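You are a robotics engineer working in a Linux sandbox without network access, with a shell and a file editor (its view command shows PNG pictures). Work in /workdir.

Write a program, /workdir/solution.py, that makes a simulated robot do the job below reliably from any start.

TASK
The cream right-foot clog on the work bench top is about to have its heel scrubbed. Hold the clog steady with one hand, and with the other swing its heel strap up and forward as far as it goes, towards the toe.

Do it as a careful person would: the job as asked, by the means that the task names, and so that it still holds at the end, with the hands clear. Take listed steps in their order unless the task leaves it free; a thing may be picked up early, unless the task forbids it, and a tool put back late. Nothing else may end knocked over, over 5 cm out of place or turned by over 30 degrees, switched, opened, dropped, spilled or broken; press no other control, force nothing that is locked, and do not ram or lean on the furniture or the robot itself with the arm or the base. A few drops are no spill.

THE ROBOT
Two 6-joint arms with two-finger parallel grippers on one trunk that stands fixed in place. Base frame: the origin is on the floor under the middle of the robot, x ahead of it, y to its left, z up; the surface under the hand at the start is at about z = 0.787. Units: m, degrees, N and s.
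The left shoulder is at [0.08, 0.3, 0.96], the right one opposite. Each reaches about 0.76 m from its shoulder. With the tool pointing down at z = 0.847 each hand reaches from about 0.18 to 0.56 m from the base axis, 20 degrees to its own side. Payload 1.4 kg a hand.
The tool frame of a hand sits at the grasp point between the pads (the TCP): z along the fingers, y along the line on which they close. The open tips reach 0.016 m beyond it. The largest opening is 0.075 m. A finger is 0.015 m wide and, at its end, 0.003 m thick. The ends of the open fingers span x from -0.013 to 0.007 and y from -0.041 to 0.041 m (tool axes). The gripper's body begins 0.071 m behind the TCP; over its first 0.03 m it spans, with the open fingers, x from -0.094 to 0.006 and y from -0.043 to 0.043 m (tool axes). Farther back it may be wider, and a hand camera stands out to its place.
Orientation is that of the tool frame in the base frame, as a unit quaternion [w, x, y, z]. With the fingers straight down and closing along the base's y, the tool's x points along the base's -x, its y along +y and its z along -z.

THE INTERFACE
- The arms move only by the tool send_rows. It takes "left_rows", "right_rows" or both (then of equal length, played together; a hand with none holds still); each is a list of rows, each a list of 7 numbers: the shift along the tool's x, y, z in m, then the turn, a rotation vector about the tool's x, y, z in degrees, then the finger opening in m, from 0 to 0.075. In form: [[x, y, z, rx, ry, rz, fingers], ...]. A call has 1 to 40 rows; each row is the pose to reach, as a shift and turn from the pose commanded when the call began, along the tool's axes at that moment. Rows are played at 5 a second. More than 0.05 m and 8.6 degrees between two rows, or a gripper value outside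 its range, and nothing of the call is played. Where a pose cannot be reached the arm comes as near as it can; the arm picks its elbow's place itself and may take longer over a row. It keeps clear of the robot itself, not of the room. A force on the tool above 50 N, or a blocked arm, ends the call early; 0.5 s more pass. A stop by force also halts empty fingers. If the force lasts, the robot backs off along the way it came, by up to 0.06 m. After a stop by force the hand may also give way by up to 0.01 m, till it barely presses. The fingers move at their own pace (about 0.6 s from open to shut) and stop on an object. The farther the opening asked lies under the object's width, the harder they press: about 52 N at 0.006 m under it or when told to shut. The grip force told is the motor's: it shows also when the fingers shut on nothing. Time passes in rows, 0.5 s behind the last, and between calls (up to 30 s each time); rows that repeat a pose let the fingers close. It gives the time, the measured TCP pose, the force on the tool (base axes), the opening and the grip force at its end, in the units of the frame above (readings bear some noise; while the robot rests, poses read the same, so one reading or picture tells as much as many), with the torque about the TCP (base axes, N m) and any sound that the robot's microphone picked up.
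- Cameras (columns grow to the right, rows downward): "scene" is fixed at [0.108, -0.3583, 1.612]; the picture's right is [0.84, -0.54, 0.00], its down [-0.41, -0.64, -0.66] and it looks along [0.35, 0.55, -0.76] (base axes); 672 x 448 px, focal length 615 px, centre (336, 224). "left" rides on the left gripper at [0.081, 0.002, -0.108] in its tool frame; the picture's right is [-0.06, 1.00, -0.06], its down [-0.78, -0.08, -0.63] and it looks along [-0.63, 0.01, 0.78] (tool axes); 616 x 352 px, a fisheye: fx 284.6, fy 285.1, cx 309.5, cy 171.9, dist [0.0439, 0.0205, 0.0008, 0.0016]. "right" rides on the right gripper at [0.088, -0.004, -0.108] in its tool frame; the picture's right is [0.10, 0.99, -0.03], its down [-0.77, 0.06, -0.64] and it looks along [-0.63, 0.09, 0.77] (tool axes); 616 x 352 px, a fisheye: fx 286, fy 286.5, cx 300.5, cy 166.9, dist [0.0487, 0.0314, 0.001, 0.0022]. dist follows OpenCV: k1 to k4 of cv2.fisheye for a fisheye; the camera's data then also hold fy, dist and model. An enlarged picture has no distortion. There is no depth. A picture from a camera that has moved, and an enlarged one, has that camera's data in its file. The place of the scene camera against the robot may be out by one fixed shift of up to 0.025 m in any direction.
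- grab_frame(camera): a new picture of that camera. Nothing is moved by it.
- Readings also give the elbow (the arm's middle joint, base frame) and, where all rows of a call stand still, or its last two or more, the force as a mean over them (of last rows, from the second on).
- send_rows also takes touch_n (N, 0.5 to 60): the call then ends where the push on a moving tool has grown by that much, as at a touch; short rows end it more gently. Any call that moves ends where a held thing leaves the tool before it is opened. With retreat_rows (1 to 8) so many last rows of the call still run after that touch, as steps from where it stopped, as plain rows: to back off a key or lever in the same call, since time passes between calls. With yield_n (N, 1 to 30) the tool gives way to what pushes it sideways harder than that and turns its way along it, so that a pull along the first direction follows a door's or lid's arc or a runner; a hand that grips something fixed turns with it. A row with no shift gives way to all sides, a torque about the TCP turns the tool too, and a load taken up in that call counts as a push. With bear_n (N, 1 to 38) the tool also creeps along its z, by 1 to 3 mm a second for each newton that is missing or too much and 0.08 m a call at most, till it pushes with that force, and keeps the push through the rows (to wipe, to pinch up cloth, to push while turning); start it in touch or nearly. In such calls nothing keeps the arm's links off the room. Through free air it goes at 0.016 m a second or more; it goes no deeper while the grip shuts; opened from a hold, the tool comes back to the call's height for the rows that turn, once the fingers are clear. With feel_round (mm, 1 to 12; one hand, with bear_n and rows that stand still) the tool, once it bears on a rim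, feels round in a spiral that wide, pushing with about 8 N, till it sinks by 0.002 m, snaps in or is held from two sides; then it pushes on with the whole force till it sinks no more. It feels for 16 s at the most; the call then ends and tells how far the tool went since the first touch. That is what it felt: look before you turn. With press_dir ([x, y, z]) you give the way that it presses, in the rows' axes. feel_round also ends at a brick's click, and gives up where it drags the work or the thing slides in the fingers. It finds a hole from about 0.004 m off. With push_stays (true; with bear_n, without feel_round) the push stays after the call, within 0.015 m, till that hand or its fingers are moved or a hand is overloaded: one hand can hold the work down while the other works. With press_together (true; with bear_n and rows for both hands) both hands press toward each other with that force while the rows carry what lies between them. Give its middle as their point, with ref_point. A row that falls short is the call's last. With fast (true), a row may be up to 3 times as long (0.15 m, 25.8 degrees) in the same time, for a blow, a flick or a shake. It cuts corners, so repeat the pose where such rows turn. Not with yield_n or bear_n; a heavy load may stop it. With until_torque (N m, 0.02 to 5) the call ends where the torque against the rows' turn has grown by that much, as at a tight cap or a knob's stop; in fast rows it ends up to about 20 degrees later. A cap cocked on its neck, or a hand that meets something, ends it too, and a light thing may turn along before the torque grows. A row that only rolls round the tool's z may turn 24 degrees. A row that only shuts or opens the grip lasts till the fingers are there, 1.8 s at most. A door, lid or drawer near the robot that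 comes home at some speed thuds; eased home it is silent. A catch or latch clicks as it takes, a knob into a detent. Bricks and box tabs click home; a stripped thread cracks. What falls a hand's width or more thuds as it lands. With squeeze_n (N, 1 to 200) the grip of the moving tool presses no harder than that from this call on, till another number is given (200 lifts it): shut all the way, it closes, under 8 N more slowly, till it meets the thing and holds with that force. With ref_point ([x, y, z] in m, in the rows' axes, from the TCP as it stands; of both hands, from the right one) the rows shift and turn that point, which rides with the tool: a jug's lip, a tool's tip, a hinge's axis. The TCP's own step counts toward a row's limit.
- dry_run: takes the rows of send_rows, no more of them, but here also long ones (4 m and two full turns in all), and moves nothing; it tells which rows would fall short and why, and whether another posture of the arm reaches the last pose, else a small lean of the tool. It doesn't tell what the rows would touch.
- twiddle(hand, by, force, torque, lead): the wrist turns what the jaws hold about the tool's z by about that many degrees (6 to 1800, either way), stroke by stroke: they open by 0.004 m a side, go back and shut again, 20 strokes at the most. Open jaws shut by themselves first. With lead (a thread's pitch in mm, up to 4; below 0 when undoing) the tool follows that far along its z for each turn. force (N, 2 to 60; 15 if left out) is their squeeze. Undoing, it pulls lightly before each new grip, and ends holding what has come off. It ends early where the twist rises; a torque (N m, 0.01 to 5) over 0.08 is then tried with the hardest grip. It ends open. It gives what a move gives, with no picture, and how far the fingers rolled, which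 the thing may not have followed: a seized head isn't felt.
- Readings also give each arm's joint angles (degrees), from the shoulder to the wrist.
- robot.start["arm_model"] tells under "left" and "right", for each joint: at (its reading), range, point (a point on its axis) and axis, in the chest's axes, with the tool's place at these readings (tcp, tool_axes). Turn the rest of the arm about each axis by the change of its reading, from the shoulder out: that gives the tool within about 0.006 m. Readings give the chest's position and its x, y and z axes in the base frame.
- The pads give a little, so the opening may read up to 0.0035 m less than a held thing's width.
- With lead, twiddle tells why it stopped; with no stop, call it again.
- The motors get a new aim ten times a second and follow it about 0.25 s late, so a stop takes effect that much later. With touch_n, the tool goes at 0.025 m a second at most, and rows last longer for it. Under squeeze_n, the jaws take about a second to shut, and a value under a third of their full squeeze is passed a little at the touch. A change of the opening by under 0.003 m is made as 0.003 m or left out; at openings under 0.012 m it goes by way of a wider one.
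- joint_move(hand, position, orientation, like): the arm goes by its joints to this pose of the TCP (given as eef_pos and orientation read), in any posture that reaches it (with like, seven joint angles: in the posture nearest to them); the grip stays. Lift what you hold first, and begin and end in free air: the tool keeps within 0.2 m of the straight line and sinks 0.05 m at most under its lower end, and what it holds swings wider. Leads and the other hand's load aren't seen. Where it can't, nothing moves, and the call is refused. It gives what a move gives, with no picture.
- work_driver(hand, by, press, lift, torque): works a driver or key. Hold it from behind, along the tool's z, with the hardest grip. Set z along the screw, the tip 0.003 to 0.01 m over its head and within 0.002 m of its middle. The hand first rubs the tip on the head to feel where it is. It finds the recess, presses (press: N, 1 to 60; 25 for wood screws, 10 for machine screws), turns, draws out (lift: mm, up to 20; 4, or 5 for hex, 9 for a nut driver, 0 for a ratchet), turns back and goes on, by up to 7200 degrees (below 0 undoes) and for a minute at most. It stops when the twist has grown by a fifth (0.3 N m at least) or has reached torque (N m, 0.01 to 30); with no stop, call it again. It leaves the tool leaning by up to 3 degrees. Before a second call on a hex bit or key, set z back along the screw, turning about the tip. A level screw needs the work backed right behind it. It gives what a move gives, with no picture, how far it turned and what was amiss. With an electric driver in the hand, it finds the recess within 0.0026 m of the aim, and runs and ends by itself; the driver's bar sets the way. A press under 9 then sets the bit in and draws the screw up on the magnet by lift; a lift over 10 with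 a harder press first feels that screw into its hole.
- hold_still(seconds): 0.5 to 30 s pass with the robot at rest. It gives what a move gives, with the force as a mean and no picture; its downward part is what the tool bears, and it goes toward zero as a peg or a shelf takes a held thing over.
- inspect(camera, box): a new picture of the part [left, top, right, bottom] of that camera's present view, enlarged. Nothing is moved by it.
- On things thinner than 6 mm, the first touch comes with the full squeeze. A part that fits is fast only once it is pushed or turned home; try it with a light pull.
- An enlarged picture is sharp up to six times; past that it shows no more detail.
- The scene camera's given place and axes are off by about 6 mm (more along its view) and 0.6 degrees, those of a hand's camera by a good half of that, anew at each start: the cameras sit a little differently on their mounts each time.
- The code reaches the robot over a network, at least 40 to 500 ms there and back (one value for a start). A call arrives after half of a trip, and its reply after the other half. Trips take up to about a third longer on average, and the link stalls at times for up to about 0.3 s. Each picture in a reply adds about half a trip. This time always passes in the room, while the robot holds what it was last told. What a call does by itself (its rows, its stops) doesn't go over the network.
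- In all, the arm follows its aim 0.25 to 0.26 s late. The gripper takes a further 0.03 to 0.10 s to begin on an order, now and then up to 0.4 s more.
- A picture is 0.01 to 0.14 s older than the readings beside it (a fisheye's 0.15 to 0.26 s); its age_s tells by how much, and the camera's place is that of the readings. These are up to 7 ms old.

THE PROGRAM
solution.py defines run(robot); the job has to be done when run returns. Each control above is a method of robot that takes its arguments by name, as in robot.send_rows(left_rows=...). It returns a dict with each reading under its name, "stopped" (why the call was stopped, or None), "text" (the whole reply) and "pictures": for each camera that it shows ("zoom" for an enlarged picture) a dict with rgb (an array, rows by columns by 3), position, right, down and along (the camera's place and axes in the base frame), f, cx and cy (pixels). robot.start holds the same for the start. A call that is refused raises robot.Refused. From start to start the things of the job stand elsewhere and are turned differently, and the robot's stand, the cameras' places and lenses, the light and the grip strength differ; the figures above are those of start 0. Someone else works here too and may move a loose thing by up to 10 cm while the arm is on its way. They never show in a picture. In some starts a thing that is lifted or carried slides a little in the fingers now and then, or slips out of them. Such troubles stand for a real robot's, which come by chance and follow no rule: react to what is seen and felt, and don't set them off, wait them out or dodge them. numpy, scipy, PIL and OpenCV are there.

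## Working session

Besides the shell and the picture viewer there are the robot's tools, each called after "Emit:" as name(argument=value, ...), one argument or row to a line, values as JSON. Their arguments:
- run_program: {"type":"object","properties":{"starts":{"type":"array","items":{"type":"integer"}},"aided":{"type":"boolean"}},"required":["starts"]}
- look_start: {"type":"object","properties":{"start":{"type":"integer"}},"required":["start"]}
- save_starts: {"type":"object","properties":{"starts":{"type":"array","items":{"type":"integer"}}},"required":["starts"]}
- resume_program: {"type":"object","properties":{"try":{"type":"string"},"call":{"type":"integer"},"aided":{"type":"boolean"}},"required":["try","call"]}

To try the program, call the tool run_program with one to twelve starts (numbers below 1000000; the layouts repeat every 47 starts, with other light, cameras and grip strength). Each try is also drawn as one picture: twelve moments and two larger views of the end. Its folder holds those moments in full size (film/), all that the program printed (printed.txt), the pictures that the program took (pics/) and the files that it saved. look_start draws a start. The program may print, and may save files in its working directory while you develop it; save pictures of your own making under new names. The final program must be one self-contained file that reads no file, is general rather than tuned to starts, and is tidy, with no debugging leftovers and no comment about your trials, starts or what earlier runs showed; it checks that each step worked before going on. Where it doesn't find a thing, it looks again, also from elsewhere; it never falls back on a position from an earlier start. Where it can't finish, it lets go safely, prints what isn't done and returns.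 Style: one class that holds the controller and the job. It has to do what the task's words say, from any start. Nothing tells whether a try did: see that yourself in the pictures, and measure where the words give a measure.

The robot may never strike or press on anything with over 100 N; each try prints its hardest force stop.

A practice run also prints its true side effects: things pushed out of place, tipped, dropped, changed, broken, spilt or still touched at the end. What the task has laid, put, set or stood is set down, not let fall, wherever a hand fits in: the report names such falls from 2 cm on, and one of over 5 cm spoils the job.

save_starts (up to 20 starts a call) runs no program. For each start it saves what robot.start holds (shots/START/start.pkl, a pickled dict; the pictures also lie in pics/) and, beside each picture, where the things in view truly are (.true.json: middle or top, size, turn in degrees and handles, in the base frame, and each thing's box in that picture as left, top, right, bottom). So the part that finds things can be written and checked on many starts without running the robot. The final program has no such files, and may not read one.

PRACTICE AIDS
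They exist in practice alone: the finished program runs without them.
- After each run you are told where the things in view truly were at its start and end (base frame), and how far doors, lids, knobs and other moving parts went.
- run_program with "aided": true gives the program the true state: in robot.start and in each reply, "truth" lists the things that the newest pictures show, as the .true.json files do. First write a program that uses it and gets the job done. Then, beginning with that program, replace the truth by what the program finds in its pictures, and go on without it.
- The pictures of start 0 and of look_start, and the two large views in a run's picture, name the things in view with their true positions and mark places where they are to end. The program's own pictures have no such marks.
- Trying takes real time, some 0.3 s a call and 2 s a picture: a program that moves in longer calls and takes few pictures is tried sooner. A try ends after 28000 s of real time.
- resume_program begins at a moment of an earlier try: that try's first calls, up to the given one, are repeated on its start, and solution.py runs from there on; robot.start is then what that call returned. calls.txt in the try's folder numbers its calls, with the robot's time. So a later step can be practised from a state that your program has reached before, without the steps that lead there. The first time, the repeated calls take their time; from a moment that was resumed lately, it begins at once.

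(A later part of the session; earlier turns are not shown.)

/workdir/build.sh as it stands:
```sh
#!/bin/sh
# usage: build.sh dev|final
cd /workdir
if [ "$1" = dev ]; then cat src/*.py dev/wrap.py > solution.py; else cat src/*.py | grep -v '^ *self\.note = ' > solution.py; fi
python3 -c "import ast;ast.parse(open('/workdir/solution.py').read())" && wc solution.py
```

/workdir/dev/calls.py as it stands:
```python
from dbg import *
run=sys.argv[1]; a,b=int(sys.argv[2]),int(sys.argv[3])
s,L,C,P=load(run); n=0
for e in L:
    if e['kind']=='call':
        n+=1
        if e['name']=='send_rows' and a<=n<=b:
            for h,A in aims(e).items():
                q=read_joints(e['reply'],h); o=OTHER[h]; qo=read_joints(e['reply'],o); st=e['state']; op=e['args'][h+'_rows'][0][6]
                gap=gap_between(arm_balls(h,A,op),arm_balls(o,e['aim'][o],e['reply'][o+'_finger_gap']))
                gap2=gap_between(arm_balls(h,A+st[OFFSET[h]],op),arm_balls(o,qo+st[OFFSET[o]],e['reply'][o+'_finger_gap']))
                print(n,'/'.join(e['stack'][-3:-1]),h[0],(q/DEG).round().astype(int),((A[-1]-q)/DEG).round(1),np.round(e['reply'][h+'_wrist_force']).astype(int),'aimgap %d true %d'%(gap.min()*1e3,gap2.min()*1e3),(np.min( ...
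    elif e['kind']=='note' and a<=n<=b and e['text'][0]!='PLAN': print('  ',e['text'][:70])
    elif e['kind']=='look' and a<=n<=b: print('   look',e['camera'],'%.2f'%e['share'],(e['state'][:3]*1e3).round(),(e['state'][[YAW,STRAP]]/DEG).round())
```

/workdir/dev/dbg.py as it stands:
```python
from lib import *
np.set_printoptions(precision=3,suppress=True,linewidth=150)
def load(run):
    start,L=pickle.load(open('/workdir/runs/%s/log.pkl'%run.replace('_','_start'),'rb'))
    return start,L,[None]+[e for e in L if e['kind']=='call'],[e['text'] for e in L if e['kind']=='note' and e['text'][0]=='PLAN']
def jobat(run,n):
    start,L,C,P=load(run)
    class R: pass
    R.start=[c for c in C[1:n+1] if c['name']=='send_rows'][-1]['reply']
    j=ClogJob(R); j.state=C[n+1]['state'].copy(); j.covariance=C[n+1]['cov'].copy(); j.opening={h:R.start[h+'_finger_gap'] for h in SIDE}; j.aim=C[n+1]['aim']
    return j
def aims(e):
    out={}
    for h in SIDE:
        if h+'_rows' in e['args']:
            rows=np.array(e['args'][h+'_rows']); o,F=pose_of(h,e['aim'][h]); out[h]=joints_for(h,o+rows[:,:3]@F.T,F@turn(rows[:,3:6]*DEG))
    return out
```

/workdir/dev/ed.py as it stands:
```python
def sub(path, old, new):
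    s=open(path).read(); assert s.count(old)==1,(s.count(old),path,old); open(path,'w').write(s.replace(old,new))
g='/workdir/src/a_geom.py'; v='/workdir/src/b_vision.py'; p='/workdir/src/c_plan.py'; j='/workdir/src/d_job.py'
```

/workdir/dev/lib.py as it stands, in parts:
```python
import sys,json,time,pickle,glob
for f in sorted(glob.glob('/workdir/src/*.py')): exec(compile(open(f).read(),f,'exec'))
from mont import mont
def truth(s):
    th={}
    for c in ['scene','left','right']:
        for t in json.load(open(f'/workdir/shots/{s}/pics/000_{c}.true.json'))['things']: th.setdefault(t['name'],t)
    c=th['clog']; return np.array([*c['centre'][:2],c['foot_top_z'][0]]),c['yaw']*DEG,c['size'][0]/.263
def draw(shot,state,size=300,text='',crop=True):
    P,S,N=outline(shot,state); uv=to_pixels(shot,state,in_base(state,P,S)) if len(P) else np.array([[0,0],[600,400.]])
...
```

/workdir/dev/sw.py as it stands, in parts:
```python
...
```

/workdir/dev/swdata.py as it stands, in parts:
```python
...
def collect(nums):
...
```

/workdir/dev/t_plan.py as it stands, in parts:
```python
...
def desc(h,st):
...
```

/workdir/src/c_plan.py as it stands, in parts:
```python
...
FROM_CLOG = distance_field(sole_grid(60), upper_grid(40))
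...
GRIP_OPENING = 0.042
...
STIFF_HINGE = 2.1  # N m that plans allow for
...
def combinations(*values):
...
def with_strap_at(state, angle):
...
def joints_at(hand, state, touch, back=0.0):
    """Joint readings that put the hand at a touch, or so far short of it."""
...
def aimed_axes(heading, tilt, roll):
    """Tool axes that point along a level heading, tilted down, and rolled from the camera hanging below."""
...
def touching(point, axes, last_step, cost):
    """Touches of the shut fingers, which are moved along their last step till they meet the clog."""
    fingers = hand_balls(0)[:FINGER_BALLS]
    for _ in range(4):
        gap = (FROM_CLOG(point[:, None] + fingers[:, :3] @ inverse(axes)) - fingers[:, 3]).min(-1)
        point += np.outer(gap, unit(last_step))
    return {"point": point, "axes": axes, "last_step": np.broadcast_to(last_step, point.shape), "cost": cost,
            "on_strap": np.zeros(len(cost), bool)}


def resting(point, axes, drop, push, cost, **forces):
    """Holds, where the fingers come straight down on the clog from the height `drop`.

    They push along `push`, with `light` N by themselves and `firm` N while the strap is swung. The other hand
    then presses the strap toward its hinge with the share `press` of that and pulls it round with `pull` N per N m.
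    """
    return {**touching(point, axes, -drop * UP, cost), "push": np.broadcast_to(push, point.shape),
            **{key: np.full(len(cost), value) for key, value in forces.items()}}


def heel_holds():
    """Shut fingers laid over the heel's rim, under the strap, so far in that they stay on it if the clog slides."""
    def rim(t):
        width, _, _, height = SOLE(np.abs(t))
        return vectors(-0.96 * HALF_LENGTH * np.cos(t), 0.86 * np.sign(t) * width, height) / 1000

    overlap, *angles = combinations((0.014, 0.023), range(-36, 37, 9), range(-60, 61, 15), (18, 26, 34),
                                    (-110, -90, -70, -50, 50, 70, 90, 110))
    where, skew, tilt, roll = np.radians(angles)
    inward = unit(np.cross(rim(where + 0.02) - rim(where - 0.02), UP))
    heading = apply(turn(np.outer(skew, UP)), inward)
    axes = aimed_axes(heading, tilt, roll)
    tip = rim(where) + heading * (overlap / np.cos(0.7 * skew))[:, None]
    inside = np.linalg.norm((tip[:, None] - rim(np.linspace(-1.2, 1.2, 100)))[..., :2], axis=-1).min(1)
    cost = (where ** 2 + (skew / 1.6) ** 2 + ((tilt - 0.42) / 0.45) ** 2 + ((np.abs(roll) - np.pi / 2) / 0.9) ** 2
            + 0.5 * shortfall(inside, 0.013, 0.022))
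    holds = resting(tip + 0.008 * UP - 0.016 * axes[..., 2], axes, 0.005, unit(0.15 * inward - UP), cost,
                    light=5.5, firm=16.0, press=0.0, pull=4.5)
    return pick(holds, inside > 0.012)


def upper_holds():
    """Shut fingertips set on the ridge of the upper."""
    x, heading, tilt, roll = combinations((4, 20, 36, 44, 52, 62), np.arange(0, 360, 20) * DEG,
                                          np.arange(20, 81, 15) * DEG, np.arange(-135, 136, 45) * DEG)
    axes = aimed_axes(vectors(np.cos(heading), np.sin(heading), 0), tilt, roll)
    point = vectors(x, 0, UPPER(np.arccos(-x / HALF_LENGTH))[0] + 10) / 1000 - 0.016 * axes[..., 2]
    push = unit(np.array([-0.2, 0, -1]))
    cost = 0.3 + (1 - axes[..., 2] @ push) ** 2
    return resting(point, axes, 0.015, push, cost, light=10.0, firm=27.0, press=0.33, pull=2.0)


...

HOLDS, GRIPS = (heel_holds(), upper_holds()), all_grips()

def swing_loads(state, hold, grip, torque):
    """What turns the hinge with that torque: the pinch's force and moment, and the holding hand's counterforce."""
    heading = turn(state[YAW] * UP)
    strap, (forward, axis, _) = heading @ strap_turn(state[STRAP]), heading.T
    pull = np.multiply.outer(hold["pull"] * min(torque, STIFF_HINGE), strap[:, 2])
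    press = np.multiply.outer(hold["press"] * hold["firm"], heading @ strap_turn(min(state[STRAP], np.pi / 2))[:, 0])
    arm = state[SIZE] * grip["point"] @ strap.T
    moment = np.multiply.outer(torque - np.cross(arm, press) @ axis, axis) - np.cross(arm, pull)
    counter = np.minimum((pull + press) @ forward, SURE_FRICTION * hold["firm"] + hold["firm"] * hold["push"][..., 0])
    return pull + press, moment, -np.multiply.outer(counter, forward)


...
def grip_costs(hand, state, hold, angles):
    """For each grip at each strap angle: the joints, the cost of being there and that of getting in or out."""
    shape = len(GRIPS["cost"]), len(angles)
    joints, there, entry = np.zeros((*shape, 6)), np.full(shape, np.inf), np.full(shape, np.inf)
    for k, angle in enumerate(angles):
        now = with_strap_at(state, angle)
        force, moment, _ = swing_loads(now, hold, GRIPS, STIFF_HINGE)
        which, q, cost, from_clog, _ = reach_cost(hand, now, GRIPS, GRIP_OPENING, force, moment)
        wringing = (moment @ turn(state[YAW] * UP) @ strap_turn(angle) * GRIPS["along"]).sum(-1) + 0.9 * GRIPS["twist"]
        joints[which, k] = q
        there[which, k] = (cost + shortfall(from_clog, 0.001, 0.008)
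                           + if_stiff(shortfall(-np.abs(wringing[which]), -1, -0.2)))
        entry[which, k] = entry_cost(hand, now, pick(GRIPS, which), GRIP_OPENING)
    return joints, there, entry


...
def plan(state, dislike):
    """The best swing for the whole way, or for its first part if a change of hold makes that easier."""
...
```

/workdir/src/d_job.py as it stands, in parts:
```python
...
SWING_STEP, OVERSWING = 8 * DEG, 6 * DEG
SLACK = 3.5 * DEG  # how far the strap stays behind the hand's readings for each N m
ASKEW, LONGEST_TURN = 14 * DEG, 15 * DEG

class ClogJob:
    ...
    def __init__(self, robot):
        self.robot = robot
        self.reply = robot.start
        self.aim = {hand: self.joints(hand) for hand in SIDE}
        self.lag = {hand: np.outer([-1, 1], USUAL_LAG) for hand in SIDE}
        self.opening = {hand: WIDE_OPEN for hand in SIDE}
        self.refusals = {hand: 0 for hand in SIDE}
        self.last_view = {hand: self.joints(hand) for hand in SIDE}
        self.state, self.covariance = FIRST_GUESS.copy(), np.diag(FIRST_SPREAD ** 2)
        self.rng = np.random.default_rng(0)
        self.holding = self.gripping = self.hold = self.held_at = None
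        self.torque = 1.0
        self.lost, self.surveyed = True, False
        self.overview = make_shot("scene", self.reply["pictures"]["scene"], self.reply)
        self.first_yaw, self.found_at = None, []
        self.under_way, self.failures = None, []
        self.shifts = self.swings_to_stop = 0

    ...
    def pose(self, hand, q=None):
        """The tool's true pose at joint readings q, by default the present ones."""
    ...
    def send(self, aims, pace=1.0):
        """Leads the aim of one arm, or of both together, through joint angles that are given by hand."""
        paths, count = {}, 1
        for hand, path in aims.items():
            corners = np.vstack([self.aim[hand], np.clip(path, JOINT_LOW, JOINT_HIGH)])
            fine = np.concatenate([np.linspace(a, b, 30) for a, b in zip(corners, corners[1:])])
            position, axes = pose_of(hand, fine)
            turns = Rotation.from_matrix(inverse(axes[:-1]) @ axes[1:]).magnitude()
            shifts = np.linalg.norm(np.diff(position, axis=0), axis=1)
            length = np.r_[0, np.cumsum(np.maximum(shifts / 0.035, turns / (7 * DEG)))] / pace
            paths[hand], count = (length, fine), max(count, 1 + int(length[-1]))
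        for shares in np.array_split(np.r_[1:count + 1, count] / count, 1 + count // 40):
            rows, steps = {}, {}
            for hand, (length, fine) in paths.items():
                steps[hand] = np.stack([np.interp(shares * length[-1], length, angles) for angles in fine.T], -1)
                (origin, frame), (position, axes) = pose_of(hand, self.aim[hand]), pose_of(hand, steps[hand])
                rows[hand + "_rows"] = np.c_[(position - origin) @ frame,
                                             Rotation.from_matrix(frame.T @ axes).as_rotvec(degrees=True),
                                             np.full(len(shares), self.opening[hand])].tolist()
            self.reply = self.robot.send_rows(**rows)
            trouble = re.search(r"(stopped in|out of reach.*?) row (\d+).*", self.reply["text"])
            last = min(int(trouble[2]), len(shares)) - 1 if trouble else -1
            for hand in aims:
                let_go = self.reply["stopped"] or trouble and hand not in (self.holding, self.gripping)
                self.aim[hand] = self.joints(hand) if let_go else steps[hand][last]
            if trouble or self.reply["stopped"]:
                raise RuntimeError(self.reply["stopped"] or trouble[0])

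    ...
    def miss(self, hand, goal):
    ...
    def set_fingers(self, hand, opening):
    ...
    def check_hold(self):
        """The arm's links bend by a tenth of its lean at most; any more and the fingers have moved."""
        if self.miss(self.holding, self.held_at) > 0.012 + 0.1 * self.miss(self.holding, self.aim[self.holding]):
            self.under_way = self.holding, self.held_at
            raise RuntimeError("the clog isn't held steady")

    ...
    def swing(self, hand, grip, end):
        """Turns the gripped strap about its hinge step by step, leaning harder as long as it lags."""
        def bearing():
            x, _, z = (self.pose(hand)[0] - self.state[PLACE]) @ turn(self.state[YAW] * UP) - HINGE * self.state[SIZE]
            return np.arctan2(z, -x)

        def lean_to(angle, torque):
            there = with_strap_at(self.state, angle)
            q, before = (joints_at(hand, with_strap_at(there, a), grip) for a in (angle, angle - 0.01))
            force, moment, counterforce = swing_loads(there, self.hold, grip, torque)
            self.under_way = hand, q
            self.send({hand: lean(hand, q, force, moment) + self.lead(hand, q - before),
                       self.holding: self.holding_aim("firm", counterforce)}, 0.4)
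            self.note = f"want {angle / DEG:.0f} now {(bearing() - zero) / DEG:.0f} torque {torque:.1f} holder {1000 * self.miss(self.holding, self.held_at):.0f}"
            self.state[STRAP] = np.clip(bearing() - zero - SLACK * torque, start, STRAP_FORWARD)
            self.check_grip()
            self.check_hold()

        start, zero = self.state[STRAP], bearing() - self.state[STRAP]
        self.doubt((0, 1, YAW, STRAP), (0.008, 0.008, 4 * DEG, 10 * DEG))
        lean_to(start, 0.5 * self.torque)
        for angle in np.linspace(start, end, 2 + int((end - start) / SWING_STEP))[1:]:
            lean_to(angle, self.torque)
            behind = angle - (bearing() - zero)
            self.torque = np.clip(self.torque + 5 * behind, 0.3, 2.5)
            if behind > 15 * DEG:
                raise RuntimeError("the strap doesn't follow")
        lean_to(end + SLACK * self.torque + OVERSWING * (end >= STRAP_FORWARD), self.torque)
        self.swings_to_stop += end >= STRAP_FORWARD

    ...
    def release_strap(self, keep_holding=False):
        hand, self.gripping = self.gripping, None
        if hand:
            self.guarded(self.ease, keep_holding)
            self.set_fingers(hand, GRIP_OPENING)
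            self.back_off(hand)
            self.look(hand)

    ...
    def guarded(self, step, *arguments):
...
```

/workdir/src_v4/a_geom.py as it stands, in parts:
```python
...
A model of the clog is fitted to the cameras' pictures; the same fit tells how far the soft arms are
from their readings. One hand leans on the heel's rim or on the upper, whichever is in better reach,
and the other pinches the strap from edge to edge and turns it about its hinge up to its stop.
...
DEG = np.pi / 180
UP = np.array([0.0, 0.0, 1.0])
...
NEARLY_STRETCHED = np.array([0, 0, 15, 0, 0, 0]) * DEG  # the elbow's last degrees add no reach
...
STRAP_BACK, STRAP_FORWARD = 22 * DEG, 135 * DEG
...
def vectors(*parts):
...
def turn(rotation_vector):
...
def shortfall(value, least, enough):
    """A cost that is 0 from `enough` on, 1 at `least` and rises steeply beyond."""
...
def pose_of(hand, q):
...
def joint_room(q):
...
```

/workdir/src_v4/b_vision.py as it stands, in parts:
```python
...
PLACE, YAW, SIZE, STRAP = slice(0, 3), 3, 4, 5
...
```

```bash
cd /workdir/dev && export OMP_NUM_THREADS=1 OPENBLAS_NUM_THREADS=1
python3 sw.py 042_2013 44 63 | cut -c1-170; python3 calls.py 042_2007 78 87 | cut -c1-150; python3 sw.py 042_2007 78 87 | cut -c1-120
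```

```text
44 move s22 t0 (514 -204 163) l F[-8 5 -1] M[-0.3 -0.5 -0. ] g0 |look 0.90 s21 | miss 1
46 move s22 t0 (514 -204 163) l F[-7 4 -1] M[-0.2 -0.3 -0. ] g0
47 hold_down s22 t0 (514 -204 163) l F[-3 -1 -9] M[ 0.2 0.1 -0.1] g0 | rest [ 5.  1. -7.]
48 move s22 t0 (514 -204 163) r F[ 3 -1 0] M[-0.  0.3 -0.1] g42 |look 0.96 s21
50 move s22 t0 (514 -204 163) r F[-10  0 -1] M[-0.1 -0.4 0.5] g42 |look 0.98 s21
52 move s22 t0 (515 -204 163) r F[ 4 -1 0] M[ 0.1 0.1 -0.2] g42 |look 0.95 s21
54 move s22 t0 (515 -204 163) r F[ 2 0 -1] M[ 0. -0. -0.1] g42 |look 0.96 s21
56 move s22 t0 (515 -204 163) r F[-2 0 0] M[ 0.1 -0.1 0.1] g42
57 move s22 t0 (515 -204 163) r F[0 0 1] M[0.1 0.1 0. ] g42 | miss 3
58 set_fingers s22 t0 (520 -205 163) r F[ 3 -1 0] M[-0.1 -0.2 -0.2] g18
59 swing s22 t0 (520 -205 163) l F[ -6  0 -18] M[ 0.5 0.1 -0.1] g0 r F[ 8 -1 -1] M[-0.2 -0.1 -0.1] g17 | 21 now 21 torque 0.5 holder 22
60 swing s22 t0 (506 -195 165) l F[ -1  0 -16] M[ 0.8 -0.2 -0.1] g0 r F[6 1 0] M[0. 0.1 0. ] g16 | 28 now 24 torque 1.0 holder 60 | SETBACK the clog isn't held steady
61 ease s22 t0 (505 -195 165) l F[-5 3 -1] M[ 0.1 -0. -0.3] g0 r F[0 0 0] M[-0.  0.  0.1] g16
62 set_fingers s22 t0 (505 -195 165) r F[-1 -1 1] M[0. 0. 0.1] g42
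63 move s22 t0 (505 -195 165) r F[1 1 2] M[ 0.1 0.2 -0.1] g42
78 guarded/attempt l [-25  82  39   3 -66 -12] [ 1.9  3.7  2.5  6.7 10.5 -6.2] [-9  3  9] aimgap 126 true 101 [24 -1 38]
78 guarded/attempt r [ 52  50 128 -30 -57 -41] [0.5 3.7 1.7 6.1 9.8 4.3] [ 3  1 13] aimgap 126 true 134 [-13  19 103]
   want 135 now 132 torque 2.5 holder 7
79 guarded/attempt l [-24  95  16  13 -70 -21] [ 1.6  6.9 -0.1 13.   8.5 -7.6] [-1 -2 10] aimgap 113 true 87 [ 6  0 42]
79 guarded/attempt r [ 52  50 127 -29 -57 -41] [0.3 3.5 1.8 4.8 9.8 4.1] [ 2 -2 14] aimgap 120 true 120 [-12  15  97]
   want 150 now 137 torque 2.5 holder 6
80 release_strap/guarded l [-25  94  10  11 -71 -20] [ 0.1  1.1  5.4  2.1  1.8 -0.5] [ 4 -1  8] aimgap 110 true 87 [14 -3 -3]
80 release_strap/guarded r [ 51  50 128 -30 -58 -41] [0.2 0.9 0.1 0.7 3.  1.3] [0 1 0] aimgap 90 true 98 [-7 -3 90]
81 attempt/release_strap l [-25  96  12  12 -72 -18] [ 0.5 -0.6  3.6  1.1  2.3 -2.9] [-1  0 -2] aimgap 93 true 89 [56  2 -2]
   SETBACK out of reach, approached as far as the arm can: row 1 (row 1: 
82 release_clog/guarded l [-24 101   7  11 -73 -18] [-0.6 -5.1  6.5  0.4  0.9  0.3] [33 -6  2] aimgap 89 true 84 [56  8  4]
82 release_clog/guarded r [ 51  50 127 -31 -58 -41] [ 0.1 -0.2  0.   0.2  0.6  0.2] [ 1 -1  0] aimgap 83 true 80 [37 -4 79]
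83 release_clog/back_off r [ 56  44 129 -21 -60 -34] [ 0.  -0.7 -0.2  1.2 -0.4  0.8] [ 2  1 -3] aimgap 73 true 71 [28  8 76]
84 survey/travel l [-16 101   8  30 -70 -13] [ -8.1 -49.   42.4  29.8  36.2  25.4] [15  4  0] aimgap 88 true 90 [49  7  2]
85 survey/travel l [-24 101   8  14 -72 -16] [-0.2 -1.6  5.6 -3.3 -0.9 -2.2] [-4  0 -1] aimgap 70 true 71 [22 -2 -4]
   SETBACK out of reach, approached as far as the arm can: row 4 (row 4: 
86 survey/travel l [-31  44  63  63 -20 -12] [ 1.4  1.3 -3.4  3.9 -2.   2.4] [ 4 -4 -1] aimgap 64 true 64 [57  0 -2]
   look left 0.26 [ 518. -131.  693.] [359. 128.]
   SETBACK the clog isn't seen where it was

78 swing s129 t0 (509 -136 1) l F[ 9 -3 -9] M[0.5 2.2 0.2] g23 r F[ -3 -1 -13] M[-0.2 -1.2 -0. ] g0 | 135 now 132 torque
79 swing s135 t0 (509 -136 1) l F[ 1  2 -10] M[-0.3 2.3 0.7] g24 r F[ -2  2 -14] M[-0.2 -1.3 -0.3] g0 | 150 now 137 torq
80 ease s135 t0 (509 -136 1) l F[-4 1 -8] M[-0.2 0.2 0.4] g23 r F[ 0 -1 0] M[ 0.1 -0.  0.1] g0
81 set_fingers s135 t2 (512 -138 1) l F[1 0 2] M[ 0.1 -0.1 0. ] g42 | SETBACK out of reach, approached as far as the arm
82 ease s135 t1 (513 -138 0) l F[-33  6 -2] M[-0.4 -1.4 1.6] g42 r F[-1 1 0] M[0. 0.1 0. ] g0
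83 move s135 t1 (513 -138 0) r F[-2 -1 3] M[0. 0.3 0.1] g0
84 move s135 t37 (515 -61 -39) l F[ -9 -13  0] M[0.1 0. 0.2] g42
85 move s135 t0 (493 -111 -57) l F[3 3 1] M[-0. 0. 0.] g42 | SETBACK out of reach, approached as far as the arm
86 move s135 t0 (495 -109 -60) l F[-5 -2 1] M[ 0.4 -0.7 0.2] g42 |look 0.26 s128 | SETBACK the clog isn't seen where it 
```

```bash
cd /workdir/dev && export OMP_NUM_THREADS=1 OPENBLAS_NUM_THREADS=1 && python3 - <<'E'
from swdata import *
S=collect(['%03d'%n for n in range(32,43)]); pickle.dump(S,open('/tmp/S.pkl','wb'))
R=[]
for s in S:
    H0=s['hold']
    if H0['point'][0]<-.05: continue
    o=s['holder']; a=s['steps'][0]; H=turn(a['state'][YAW]*UP); z=H0['axes'][:,2]
    tip=lambda q:pose_of(o,q)[0]+.016*pose_of(o,q)[1][:,2]
    d=np.array([(tip(x['q'][o])-tip(a['q'][o]))@H*1e3 for x in s['steps'][1:]]); k=np.linalg.norm(d[:,:2],axis=1).argmax()
    R.append((np.linalg.norm(d[k,:2]),'%s %d x%.0f head %.0f tilt %.0f rollz %.1f firm %.0f q3 %.0f'%(s['run'],a['n'],1e3*(H0['point'][0]+.016*z[0]),np.arctan2(z[1],z[0])/DEG,np.arcsin(-z[2])/DEG,H0['axes'][2,0],H0['firm'],a['q'][o][2]/DEG),d[0].round(),d[k].round(),(s['steps'][1]['F'][o]@H).round()))
R.sort(key=lambda r:-r[0]); print(len(R),np.percentile([r[0] for r in R],[25,50,75,90]))
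for r in R[:12]: print(*r[1:])
E
```

```text
80 [3.587 5.189 7.031 8.951]
042_2013 58 x4 head 120 tilt 35 rollz -0.8 firm 22 q3 48 [-22. -14.   0.] [-31. -42. -30.] [ -6.  -0. -18.]
037_2024 28 x4 head 160 tilt 35 rollz -0.8 firm 27 q3 50 [  1.  10. -10.] [ 2. 14. -9.] [ -5.   1. -23.]
042_2024 29 x4 head 160 tilt 35 rollz -0.8 firm 27 q3 50 [ 1. 10. -9.] [  2.  13. -10.] [ -4.   2. -23.]
039_2024 28 x4 head 160 tilt 35 rollz -0.8 firm 27 q3 50 [ 1.  9. -9.] [ 2. 13. -9.] [ -1.   4. -23.]
037_2017 40 x4 head 40 tilt 50 rollz -0.5 firm 27 q3 61 [-7.  2. -5.] [-10.   3.  -5.] [-10.   0. -25.]
038_2025 29 x4 head 60 tilt 65 rollz -0.3 firm 27 q3 120 [-8. -6. -6.] [-8. -6. -7.] [-10.  -1. -23.]
039_2025 28 x4 head 60 tilt 65 rollz -0.3 firm 27 q3 120 [-7. -6. -6.] [-7. -6. -6.] [-10.   0. -22.]
038_2030 27 x4 head -60 tilt 65 rollz -0.3 firm 27 q3 52 [-7.  4. -6.] [-8.  4. -9.] [ -9.   1. -23.]
042_2045 29 x4 head -100 tilt 65 rollz -0.0 firm 27 q3 72 [-9.  2. -7.] [-9.  2. -7.] [ -8.   3. -22.]
042_2007 29 x4 head 60 tilt 65 rollz -0.3 firm 27 q3 78 [-8. -1. -7.] [-9. -1. -8.] [-10.   0. -23.]
038_2028 28 x4 head -60 tilt 65 rollz -0.3 firm 26 q3 38 [-8.  2. -5.] [-8.  3. -6.] [ -5.  -3. -22.]
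038_2036 29 x4 head -40 tilt 65 rollz -0.3 firm 27 q3 113 [-6.  4. -8.] [-8.  0. -8.] [-13.  -1. -24.]
```

```bash
cd /workdir/dev && export OMP_NUM_THREADS=1 OPENBLAS_NUM_THREADS=1 && python3 - <<'E'
from ed import *
sub(p,"    for _ in range(4):\n        gap = (FROM_CLOG(","    for _ in range(8):\n        gap = (FROM_CLOG(")
sub(p,"def heel_holds():","def rim_holds():")
sub(p,"            + 0.5 * shortfall(inside, 0.013, 0.022))","            + 1 + shortfall(inside, 0.013, 0.022))")
sub(p,'''def upper_holds():''','''def footbed_holds():
    """Shut fingertips set into the heel's cup, where they can't slip off. The strap has to be up for that."""
    x, heading, tilt, roll = combinations((-0.1, -0.086), np.arange(-140, 141, 20) * DEG,
                                          np.arange(30, 81, 10) * DEG, np.arange(-135, 136, 45) * DEG)
    axes = aimed_axes(vectors(np.cos(heading), np.sin(heading), 0), tilt, roll)
    return resting(vectors(x, 0, 0.07) - 0.016 * axes[..., 2], axes, 0.012, -UP, 0.4 * np.cos(tilt),
                   light=8.0, firm=22.0, press=0.0, pull=4.5)


def upper_holds():''')
sub(p,"(heel_holds(), upper_holds())","(footbed_holds(), upper_holds(), rim_holds())")
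sub(p,'''    pull = np.multiply.outer(hold["pull"] * min(torque, STIFF_HINGE), strap[:, 2])
''','''    effort = min(torque / STIFF_HINGE, 1)
    pull = np.multiply.outer(hold["pull"] * effort, strap[:, 2])
''')
sub(p,"-np.multiply.outer(counter, forward)","-np.multiply.outer(effort * counter, forward)")
s=open(p).read(); s=s.replace("pull=4.5","pull=9.5").replace("pull=2.0","pull=4.5").replace("pulls it round with `pull` N per N m.","pulls it round with up to `pull` N."); open(p,'w').write(s)
sub(p,'''    return joints, there, entry
''','''    past_stop = joints_at(hand, with_strap_at(state, angles[-1] + 10 * DEG), GRIPS)
    there[:, -1] += (angles[-1] >= STRAP_FORWARD) * np.interp(joint_room(past_stop), [-4 * DEG, 4 * DEG], [3, 0])
    return joints, there, entry
''')
sub(j,'''        lean_to(end + SLACK * self.torque + OVERSWING * (end >= STRAP_FORWARD), self.torque)
''','''        beyond = SLACK * self.torque + OVERSWING * (end >= STRAP_FORWARD)
        for angle in end + np.linspace(0, beyond, 2 + int(2 * beyond / SWING_STEP))[1:]:
            if joint_room(joints_at(hand, with_strap_at(self.state, angle), grip) + 0.3 * NEARLY_STRETCHED) > 0:
                lean_to(angle, self.torque)
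''')
sub(j,'''            self.set_fingers(hand, GRIP_OPENING)
''','''            self.guarded(self.set_fingers, hand, GRIP_OPENING)
''')
sub(j,'''        if self.miss(self.holding, self.held_at) > 0.012 + 0.1 * self.miss(self.holding, self.aim[self.holding]):
            self.under_way = self.holding, self.held_at
''','''        hand = self.holding
        moved, bend = self.pose(hand)[0] - self.pose(hand, self.held_at)[0], 0.1 * self.miss(hand, self.aim[hand])
        if np.linalg.norm(moved[:2]) > 0.018 or np.linalg.norm(moved) > 0.012 + bend:
            self.under_way, self.joint_step = (hand, self.held_at), WARY_STEP
''')
sub(j,'''            length = np.r_[0, np.cumsum(np.maximum(shifts / 0.035, turns / (7 * DEG)))] / pace
''','''            bends = np.abs(np.diff(fine[:, :3], axis=0)).max(1) / self.joint_step
            length = np.r_[0, np.cumsum(np.maximum(np.maximum(shifts / 0.035, turns / (7 * DEG)) / pace, bends))]
''')
sub(j,'''            if trouble or self.reply["stopped"]:
''','''            if self.reply["stopped"]:
                self.joint_step = WARY_STEP
            if trouble or self.reply["stopped"]:
''')
sub(j,'''        self.torque = 1.0
''','''        self.torque, self.joint_step = 1.0, np.inf
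''')
sub(j,'''ASKEW, LONGEST_TURN''','''WARY_STEP = 1 * DEG  # for each row, once a hand may have got caught: a stop then comes before the force is great
ASKEW, LONGEST_TURN''')
sub(g,"One hand leans on the heel's rim or on the upper, whichever is in better reach,","One hand leans on the heel or on the upper, whichever is in better reach,")
E
cat > t_plan2.py <<'E'
from t_plan import *
def kind(h): return '-' if h is None else {5.5:'rim',8:'bed',10:'up'}[float(h['light'])]
def two(n):
    o,yaw,s=truth(n%47)
    st=np.r_[o,yaw,s,STRAP_BACK if n<47 else 80*DEG,np.zeros(30)]; t=time.time()
    c,h,H,S=plan(st,lambda h,q:np.zeros(q.shape[:-1]))
    return c,kind(H),(h or '-')[0]+desc(H,S),time.time()-t
if __name__=='__main__':
    R=Pool(2).map(two,range(94)); pickle.dump(R,open('/tmp/%s.pkl'%sys.argv[1],'wb'))
    for part in (R[:47],R[47:]):
        print('cost',np.percentile([r[0] for r in part],[25,50,75,90,100]).round(1),np.unique([r[1] for r in part],return_counts=True),'time',np.percentile([r[3] for r in part],[50,100]))
E
python3 t_plan2.py bed; python3 - <<'E'
import pickle
A,B=[pickle.load(open('/tmp/%s.pkl'%n,'rb')) for n in ('base','bed')]
for n,(a,b) in enumerate(zip(A,B)):
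    if b[1]=='rim' or n>46 and b[0]>2.5: print(n,'%.1f %.1f'%(a[0],b[0]),b[1],b[2])
print([b[2].split()[2] for b in B if b[1]=='bed'])
E
```

```text
cost [ 3.   3.6  5.2  6.7 11.5] (array(['bed', 'rim', 'up'], dtype='<U3'), array([ 1,  3, 43])) time [ 4.63383889 10.08595371]
cost [1.1 1.3 3.1 3.9 7.8] (array(['bed', 'rim', 'up'], dtype='<U3'), array([40,  1,  6])) time [1.17876959 5.76643991]
1 9.5 11.5 rim lH(-113,0 a35 t18) 64:(y-43 p82 w30) 135:(y-29 p64 w10)
21 7.0 9.6 rim rH(-111,-4 a20 t18) 93:(y35 p-64 w0) 121:(y34 p-85 w20) 135:(y33 p-98 w30)
42 3.3 5.3 rim rH(-113,0 a35 t18) 78:(y35 p-64 w0) 135:(y27 p-89 w10)
48 6.1 7.8 bed lH(-100,0 a20 t30) 135:(y-29 p64 w10)
49 3.1 3.2 up lH(44,0 a160 t20) 135:(y29 p-49 w10)
50 4.2 4.0 bed rH(-100,0 a-20 t70) 108:(y35 p-53 w30) 135:(y20 p-54 w0)
55 3.4 5.4 rim rH(-112,4 a-55 t26) 135:(y27 p-79 w10)
60 3.9 4.2 up lH(44,0 a160 t20) 135:(y27 p-79 w10)
63 3.6 3.9 up lH(51,0 a140 t20) 135:(y29 p-49 w10)
66 2.9 3.6 up rH(44,0 a180 t20) 135:(y-35 p90 w10)
68 2.6 3.5 bed rH(-100,0 a20 t50) 121:(y34 p-84 w10) 135:(y33 p-98 w30)
77 3.0 4.0 up rH(44,0 a160 t20) 108:(y-41 p63 w10) 135:(y-34 p59 w10)
79 3.2 3.3 bed rH(-100,0 a0 t70) 121:(y34 p-84 w10) 135:(y33 p-96 w20)
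81 2.9 3.1 up lH(51,0 a140 t20) 135:(y30 p-39 w10)
85 3.3 3.5 bed lH(-100,0 a100 t30) 108:(y-38 p48 w30) 135:(y-32 p23 w10)
86 3.1 2.8 bed rH(-100,0 a-100 t40) 108:(y-41 p73 w20) 135:(y-29 p74 w0)
87 3.3 3.2 bed rH(-86,0 a-100 t40) 108:(y-41 p73 w30) 135:(y-26 p34 w0)
['t30)', 't70)', 't30)', 't70)', 't60)', 't80)', 't80)', 't60)', 't60)', 't40)', 't40)', 't40)', 't80)', 't60)', 't50)', 't50)', 't70)', 't50)', 't60)', 't70)', 't70)', 't70)', 't70)', 't60)', 't70)', 't60)', 't70)', 't70)', 't70)', 't70)', 't50)', 't60)', 't30)', 't40)', 't40)', 't80)', 't60)', 't70)', 't60)', 't30)', 't60)']
```

```bash
cd /workdir && python3 - <<'E'
import pickle
B=pickle.load(open('/tmp/bed.pkl','rb'))
for n,b in enumerate(B[:47]):
    if b[1]=='bed' or '135:' in b[2] or b[0]>6.5: print(n,'%.1f'%b[0],b[1],b[2])
E
./build.sh dev && awk 'length>120' src/*.py | grep -v self.note
```

```text
1 11.5 rim lH(-113,0 a35 t18) 64:(y-43 p82 w30) 135:(y-29 p64 w10)
8 9.6 up lH(4,0 a-160 t35) 80:(y35 p-64 w10)
13 7.2 up lH(4,0 a180 t50) 66:(y37 p-87 w10) 80:(y38 p-77 w0)
21 9.6 rim rH(-111,-4 a20 t18) 93:(y35 p-64 w0) 121:(y34 p-85 w20) 135:(y33 p-98 w30)
27 3.9 bed lH(-100,0 a0 t30) 50:(y-40 p93 w10) 135:(y-30 p54 w10)
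30 9.1 up rH(4,0 a180 t35) 66:(y-42 p94 w30) 80:(y-43 p82 w10)
42 5.3 rim rH(-113,0 a35 t18) 78:(y35 p-64 w0) 135:(y27 p-89 w10)
 1334  8630 69908 solution.py
```

Emit:
run_program(
  starts=[2012,102,2007,2013,2026,2024,2047,2048,2049,2050],
  aided=true,
)

```text
start 2012: the program ran to its end; ended at 200 s after 116 calls; force stops 0; side effects: none; picture: runs/043_start2012/film.png
truly, at the start (base frame, m): clog middle [0.55, -0.067, 0.706], turned -150.0 degrees; right heel strap middle [0.615, -0.027, 0.732], turned to 22.0 degrees (shut 8.0, open 135.0)
truly, at the end (base frame, m): clog middle [0.552, -0.074, 0.706], turned -149.0 degrees; right heel strap middle [0.536, -0.082, 0.751], turned to 135.0 degrees (shut 8.0, open 135.0)
truly, parts that move: right heel strap turns from 8 (shut) to 135 (open) degrees: 22 at the start, 22 to 135 on the way, 135 at the end; brush drawer slides from 0 (shut) to 331 (open) mm: 60.3 at the start, 60.3 to 60.3 on the way, 60.3 at the end
The heel strap is right forward.

start 102: the program ran to its end; ended at 397 s after 265 calls; force stops 0; side effects: none; picture: runs/043_start102/film.png
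truly, at the start (base frame, m): clog middle [0.665, 0.152, 0.693], turned 99.0 degrees; right heel strap middle [0.678, 0.08, 0.718], turned to 22.0 degrees (shut 8.0, open 135.0)
truly, at the end (base frame, m): clog middle [0.681, 0.155, 0.693], turned 103.0 degrees; right heel strap middle [0.679, 0.172, 0.737], turned to 135.0 degrees (shut 8.0, open 135.0)
truly, parts that move: right heel strap turns from 8 (shut) to 135 (open) degrees: 22 at the start, 22 to 135 on the way, 135 at the end; polish drawer slides from 0 (shut) to 313 (open) mm: 0 at the start, 0 to 0 on the way, 0 at the end; brush drawer slides from 0 (shut) to 313 (open) mm: 0 at the start, 0 to 0 on the way, 0 at the end; flip lid turns from 0 (shut) to 175 (open) degrees: 172 at the start, 172 to 172 on the way, 172 at the end
Setback: the strap doesn't follow
Setback: the right hand doesn't get to its place
Setback: the strap isn't between the fingers
The heel strap is right forward.

start 2007: the program ran to its end; ended at 298 s after 133 calls; force stops 0; side effects: none; picture: runs/043_start2007/film.png
truly, at the start (base frame, m): clog middle [0.509, -0.135, 0.746], turned 0.0 degrees; right heel strap middle [0.426, -0.137, 0.775], turned to 22.0 degrees (shut 8.0, open 135.0); polish drawer middle [0.518, -0.24, 0.589], slid to 0.0 (shut 0.0, open 0.358)
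truly, at the end (base frame, m): clog middle [0.58, -0.121, 0.746], turned 0.0 degrees; right heel strap middle [0.599, -0.123, 0.796], turned to 135.0 degrees (shut 8.0, open 135.0)
truly, parts that move: right heel strap turns from 8 (shut) to 135 (open) degrees: 22 at the start, 22 to 135 on the way, 135 at the end; polish drawer slides from 0 (shut) to 358 (open) mm: 0 at the start, 0 to 0 on the way, 0 at the end; brush drawer slides from 0 (shut) to 358 (open) mm: 66.7 at the start, 66.7 to 66.7 on the way, 66.7 at the end
Setback: the clog isn't seen where it was
Setback: the clog isn't held steady
The heel strap is right forward.

start 2013: the program ran to its end; ended at 260 s after 176 calls; force stops 0; side effects: none; picture: runs/043_start2013/film.png
truly, at the start (base frame, m): clog middle [0.545, -0.131, 0.744], turned 166.0 degrees; right heel strap middle [0.617, -0.147, 0.769], turned to 22.0 degrees (shut 8.0, open 135.0)
truly, at the end (base frame, m): clog middle [0.591, 0.04, 0.744], turned 174.0 degrees; right heel strap middle [0.575, 0.044, 0.787], turned to 135.0 degrees (shut 8.0, open 135.0)
truly, parts that move: right heel strap turns from 8 (shut) to 135 (open) degrees: 22 at the start, 22 to 135 on the way, 135 at the end; polish drawer slides from 0 (shut) to 316 (open) mm: 0 at the start, 0 to 0 on the way, 0 at the end; brush drawer slides from 0 (shut) to 316 (open) mm: 44.4 at the start, 44.4 to 44.4 on the way, 44.4 at the end
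Setback: out of reach, approached as far as the arm can: row 1 (row 1: the arm would meet the other arm; short by 0.014 m and 2.0 degrees)
Setback: out of reach, approached as far as the arm can: row 5 (row 5: the arm would meet the other arm; short by 0.009 m and 1.0 degrees)
Setback: out of reach, approached as far as the arm can: row 1 (row 1: the arm would meet the other arm; short by 0.013 m and 0.0 degrees)
Setback: out of reach, approached as far as the arm can: row 1 (row 1: the arm would meet the other arm; short by 0.034 m and 4.0 degrees)
Setback: the clog isn't seen where it was
The heel strap is right forward.

start 2026: the program ran to its end; ended at 211 s after 112 calls; force stops 0; side effects: none; picture: runs/043_start2026/film.png
truly, at the start (base frame, m): clog middle [0.44, 0.062, 0.775], turned -68.0 degrees; right heel strap middle [0.408, 0.138, 0.803], turned to 22.0 degrees (shut 8.0, open 135.0); brush drawer middle [0.499, 0.321, 0.615], slid to 0.0347 (shut 0.0, open 0.354)
truly, at the end (base frame, m): clog middle [0.401, 0.015, 0.775], turned -82.0 degrees; right heel strap middle [0.402, -0.004, 0.824], turned to 135.0 degrees (shut 8.0, open 135.0)
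truly, parts that move: right heel strap turns from 8 (shut) to 135 (open) degrees: 22 at the start, 22 to 135 on the way, 135 at the end; brush drawer slides from 0 (shut) to 354 (open) mm: 34.7 at the start, 34.7 to 34.7 on the way, 34.7 at the end; polish drawer slides from 0 (shut) to 354 (open) mm: 0 at the start, 0 to 0 on the way, 0 at the end
Setback: the clog isn't seen where it was
The heel strap is right forward.

start 2024: the program ran to its end; ended at 206 s after 139 calls; force stops 0; side effects: none; picture: runs/043_start2024/film.png
truly, at the start (base frame, m): clog middle [0.456, -0.203, 0.67], turned 100.0 degrees; right heel strap middle [0.471, -0.275, 0.695], turned to 22.0 degrees (shut 8.0, open 135.0)
truly, at the end (base frame, m): clog middle [0.511, -0.209, 0.67], turned 90.0 degrees; right heel strap middle [0.513, -0.192, 0.714], turned to 135.0 degrees (shut 8.0, open 135.0)
truly, parts that move: right heel strap turns from 8 (shut) to 135 (open) degrees: 22 at the start, 22 to 135 on the way, 135 at the end; polish drawer slides from 0 (shut) to 314 (open) mm: 0 at the start, 0 to 0 on the way, 0 at the end; brush drawer slides from 0 (shut) to 314 (open) mm: 0 at the start, 0 to 0 on the way, 0 at the end
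Setback: the clog isn't seen where it was
The heel strap is right forward.

start 2047: the program ran to its end; ended at 150 s after 100 calls; force stops 0; side effects: none; picture: runs/043_start2047/film.png
truly, at the start (base frame, m): clog middle [0.49, -0.225, 0.762], turned 9.0 degrees; right heel strap middle [0.408, -0.239, 0.79], turned to 22.0 degrees (shut 8.0, open 135.0)
truly, at the end (base frame, m): clog middle [0.49, -0.223, 0.762], turned 9.0 degrees; right heel strap middle [0.508, -0.222, 0.811], turned to 135.0 degrees (shut 8.0, open 135.0)
truly, parts that move: right heel strap turns from 8 (shut) to 135 (open) degrees: 22 at the start, 22 to 135 on the way, 135 at the end; polish drawer slides from 0 (shut) to 356 (open) mm: 0 at the start, 0 to 0 on the way, 0 at the end
The heel strap is right forward.

start 2048: the program ran to its end; ended at 107 s after 61 calls; force stops 0; side effects: none; picture: runs/043_start2048/film.png
truly, at the start (base frame, m): clog middle [0.653, -0.061, 0.84], turned -61.0 degrees; right heel strap middle [0.612, 0.009, 0.868], turned to 22.0 degrees (shut 8.0, open 135.0); polish drawer middle [0.765, -0.299, 0.67], slid to 0.0 (shut 0.0, open 0.35); brush drawer middle [0.778, 0.27, 0.67], slid to 0.0 (shut 0.0, open 0.35)
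truly, at the end (base frame, m): clog middle [0.654, -0.063, 0.84], turned -60.0 degrees; right heel strap middle [0.662, -0.08, 0.888], turned to 135.0 degrees (shut 8.0, open 135.0)
truly, parts that move: right heel strap turns from 8 (shut) to 135 (open) degrees: 22 at the start, 22 to 135 on the way, 135 at the end; polish drawer slides from 0 (shut) to 350 (open) mm: 0 at the start, 0 to 0 on the way, 0 at the end; brush drawer slides from 0 (shut) to 350 (open) mm: 0 at the start, 0 to 0 on the way, 0 at the end
The heel strap is right forward.

start 2049: the program ran to its end; ended at 165 s after 96 calls; force stops 0; side effects: none; picture: runs/043_start2049/film.png
truly, at the start (base frame, m): clog middle [0.576, -0.155, 0.843], turned 34.0 degrees; right heel strap middle [0.509, -0.203, 0.871], turned to 22.0 degrees (shut 8.0, open 135.0)
truly, at the end (base frame, m): clog middle [0.576, -0.154, 0.843], turned 34.0 degrees; right heel strap middle [0.593, -0.146, 0.892], turned to 135.0 degrees (shut 8.0, open 135.0)
truly, parts that move: right heel strap turns from 8 (shut) to 135 (open) degrees: 22 at the start, 22 to 135 on the way, 135 at the end
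The heel strap is right forward.

start 2050: the program ran to its end; ended at 159 s after 100 calls; force stops 0; side effects: none; picture: runs/043_start2050/film.png
truly, at the start (base frame, m): clog middle [0.564, 0.021, 0.69], turned 90.0 degrees; right heel strap middle [0.566, -0.054, 0.716], turned to 22.0 degrees (shut 8.0, open 135.0); polish drawer middle [0.619, -0.142, 0.545], slid to 0.0 (shut 0.0, open 0.326)
truly, at the end (base frame, m): clog middle [0.519, 0.089, 0.69], turned 90.0 degrees; right heel strap middle [0.521, 0.107, 0.735], turned to 135.0 degrees (shut 8.0, open 135.0)
truly, parts that move: right heel strap turns from 8 (shut) to 135 (open) degrees: 22 at the start, 22 to 135 on the way, 135 at the end; polish drawer slides from 0 (shut) to 326 (open) mm: 0 at the start, 0 to 0 on the way, 0 at the end; brush drawer slides from 0 (shut) to 326 (open) mm: 0 at the start, 0 to 0 on the way, 0 at the end
Setback: the clog isn't seen where it was
The heel strap is right forward.
```

```bash
cd /workdir && export OMP_NUM_THREADS=1 OPENBLAS_NUM_THREADS=1
LIM=1300 python3 dev/sum.py $(ls -dv runs/043_*); cd dev; python3 - <<'E'
from dbg import *
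for d in sorted(glob.glob('/workdir/runs/043_start*')):
    s,L,C,P=load(d.split('/')[-1].replace('_start','_'))
    for e in L:
        if e['kind']=='note' and e['text'][0]=='PLAN': H=e['text'][2]
        elif e['kind']=='note' and 'rest' in e['text'] and H['light']==8: print(e['text'][10:],end='')
E
```

```text
102: l 9.4 H(4,0 a-160 t35) 80:(y34 p-74 w0) [s81 tilt2 mv1 yw1 tq2.1 F17 g19-21] r 8.3 H(-105,0 a-72 t18) 135:(y20 p-55 w10) [s92 tilt6 mv4 yw3 tq1.9 F12 g20-21] <79 strap doesn't follow> (80 ease MOVED 12 6) r 6.6 H(-112,4 a-55 t26) 135:(y29 p-49 w10) <102 right hand doesn't get to its place> l 6.6 H(44,0 a180 t20) 120:(y34 p-84 w10) 135:(y33 p-98 w30) (138 ease MOVED 7 7) [s116 tilt3 mv7 yw6 tq2.0 F18 g18-20] [s116 tilt0 mv0 yw0 tq0.0 F2 g0-0] <151 strap isn't between fingers> <162 PUSH -15 [11.  6.] l x100 c4.5> (174 glide MOVED 13 -11) <181 PUSH -13 [11.  4.] l x100 c6.8> (193 glide MOVED 12 -11) - 50.0 NONE <200 DRAG 0 [-31. -12.] l x-100 c0.3> (212 glide MOVED 24 1) [s116 tilt0 mv0 yw0 tq0.0 F1 g20-20] r 5.1 H(-99,5 a-84 t18) 135:(y30 p-38 w20) [s135 tilt2 mv2 yw2 tq2.0 F10 g18-20] (257 ease MOVED 4 -3) <263 off [16]> <265 off [16]> | fit0.51 T2.5 est135 true135 n265 397s
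2007: r 2.7 H(4,0 a59 t65) 80:(y38 p-77 w10) (13 glide MOVED 59 2) (14 shoot MOVED 11 1) (14 BADLOOK right 0.25) <14 clog isn't seen where it was> r 3.9 H(4,0 a80 t50) 80:(y38 p-77 w10) [s44 tilt2 mv2 yw1 tq2.0 F8 g20-22] <49 clog isn't held steady> r 2.0 H(-100,0 a59 t40) 109:(y38 p-77 w0) 135:(y33 p-94 w10) [s106 tilt1 mv1 yw1 tq2.0 F13 g21-22] [s135 tilt2 mv2 yw1 tq2.4 F20 g21-22] (119 set_fingers MOVED 4 -1) <130 off [72, 6]> <133 off [72, 6]> | fit0.60 T1.4 est134 true135 n133 298s
2012: r 5.6 H(4,0 a180 t50) 80:(y-40 p83 w0) [s81 tilt0 mv2 yw2 tq2.2 F13 g20-22] l 3.7 H(-100,0 a100 t30) 107:(y-38 p48 w30) 135:(y-32 p23 w10) (73 set_fingers MOVED 8 4) [s112 tilt4 mv3 yw1 tq1.6 F16 g20-20] [s135 tilt0 mv1 yw2 tq1.8 F12 g20-23] <114 off [8]> <116 off [8]> | fit0.74 T2.5 est134 true135 n116 200s
2013: l 7.7 H(4,0 a160 t50) 36:(y37 p-97 w10) 80:(y38 p-77 w20) [s40 tilt0 mv1 yw2 tq1.8 F14 g19-19] [s76 tilt1 mv6 yw6 tq1.8 F19 g18-19] (62 back_off MOVED 5 -3) l 8.4 H(62,0 a-160 t35) 105:(y38 p-77 w0) 135:(y25 p-49 w20) [s112 tilt4 mv2 yw2 tq1.7 F11 g18-19] [s135 tilt5 mv14 yw14 tq1.9 F15 g19-20] <122 out of reach, approached as far as arm can: row 1 (row 1: ar> (123 set_fingers MOVED 5 0) (124 back_off MOVED 75 -39) (125 BADLOOK right 0.00) <126 out of reach, approached as far as arm can: row 5 (row 5: ar> <127 out of reach, approached as far as arm can: row 1 (row 1: ar> <129 out of reach, approached as far as arm can: row 1 (row 1: ar> (130 travel MOVED 38 27) (132 travel MOVED 209 39) (133 BADLOOK left 0.10) <133 clog isn't seen where it was> <139 PUSH -15 [ 2. -8.] l x-95 c2.4> (150 glide MOVED 10 -12) <157 PUSH -15 [ 0. 13.] r x97 c0.7> (167 glide MOVED 18 -13) <174 off [177, 11]> <176 off [177, 11]> | fit0.67 T2.5 est134 true135 n176 259s
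2024: l 6.9 H(4,0 a160 t35) 80:(y36 p-44 w0) [s85 tilt3 mv4 yw4 tq1.6 F11 g19-19] r 2.9 H(-100,0 a0 t80) 110:(y35 p-53 w20) 135:(y29 p-59 w10) (53 travel MOVED 54 -14) (54 BADLOOK left 0.00) <54 clog isn't seen where it was> <60 PUSH 10 [ 5. -0.] r x-103 c1.1> (71 glide MOVED 4 4) r 2.1 H(-100,0 a40 t70) 110:(y34 p-74 w10) 135:(y27 p-79 w10) [s114 tilt0 mv1 yw0 tq1.6 F14 g19-19] [s135 tilt1 mv1 yw0 tq1.7 F10 g20-21] <137 off [55, 3]> <139 off [55, 3]> | fit0.74 T1.6 est134 true135 n139 205s
2026: r 3.0 H(4,0 a100 t65) 80:(y32 p-14 w10) (14 glide MOVED 58 -10) (15 shoot MOVED 5 0) (15 BADLOOK right 0.00) <15 clog isn't seen where it was> r 3.4 H(4,0 a180 t50) 80:(y32 p-14 w10) [s82 tilt1 mv4 yw3 tq2.0 F12 g22-23] l 1.2 H(-100,0 a-40 t70) 135:(y-31 p44 w0) [s135 tilt0 mv1 yw1 tq1.7 F14 g22-22] <110 off [61, 4]> <112 off [61, 4]> | fit0.72 T2.1 est135 true135 n112 211s
2047: r 2.9 H(4,0 a59 t80) 80:(y38 p-67 w0) [s83 tilt0 mv1 yw0 tq1.2 F10 g21-21] r 1.2 H(-100,0 a40 t70) 135:(y27 p-79 w10) [s135 tilt2 mv2 yw1 tq1.6 F20 g22-22] <98 off [1]> <100 off [1]> | fit0.54 T1.1 est137 true135 n100 149s
2048: l 6.6 H(-111,4 a-20 t18) 135:(y-29 p74 w10) [s135 tilt1 mv2 yw1 tq1.2 F17 g22-22] <59 off [2]> <61 off [2]> | fit0.70 T0.5 est136 true135 n61 106s
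2049: r 2.6 H(4,0 a40 t35) 55:(y38 p-77 w0) [s59 tilt0 mv1 yw0 tq1.0 F9 g20-20] r 1.2 H(-100,0 a40 t50) 135:(y27 p-79 w10) [s135 tilt3 mv4 yw1 tq1.2 F11 g22-22] (85 set_fingers MOVED 4 1) <94 off [1]> <96 off [1]> | fit0.57 T0.7 est136 true135 n96 164s
2050: l 3.7 H(4,0 a-160 t50) 80:(y37 p-34 w0) [s80 tilt0 mv0 yw0 tq0.4 F10 g20-20] r 1.4 H(-100,0 a-20 t50) 135:(y28 p-69 w10) (50 travel MOVED 82 1) (51 BADLOOK left 0.04) <51 clog isn't seen where it was> r 1.5 H(-100,0 a-20 t60) 135:(y27 p-81 w20) [s135 tilt2 mv2 yw1 tq0.4 F8 g19-20] <98 off [81, 2]> <100 off [81, 2]> | fit0.61 T0.3 est134 true135 n100 159s
[-0. -2. -3.][ 0. -3. -5.][-2.  1. -2.][-3.  2. -3.][-3. -1. -2.][-2. -1. -4.][-0. -1.  0.]
```

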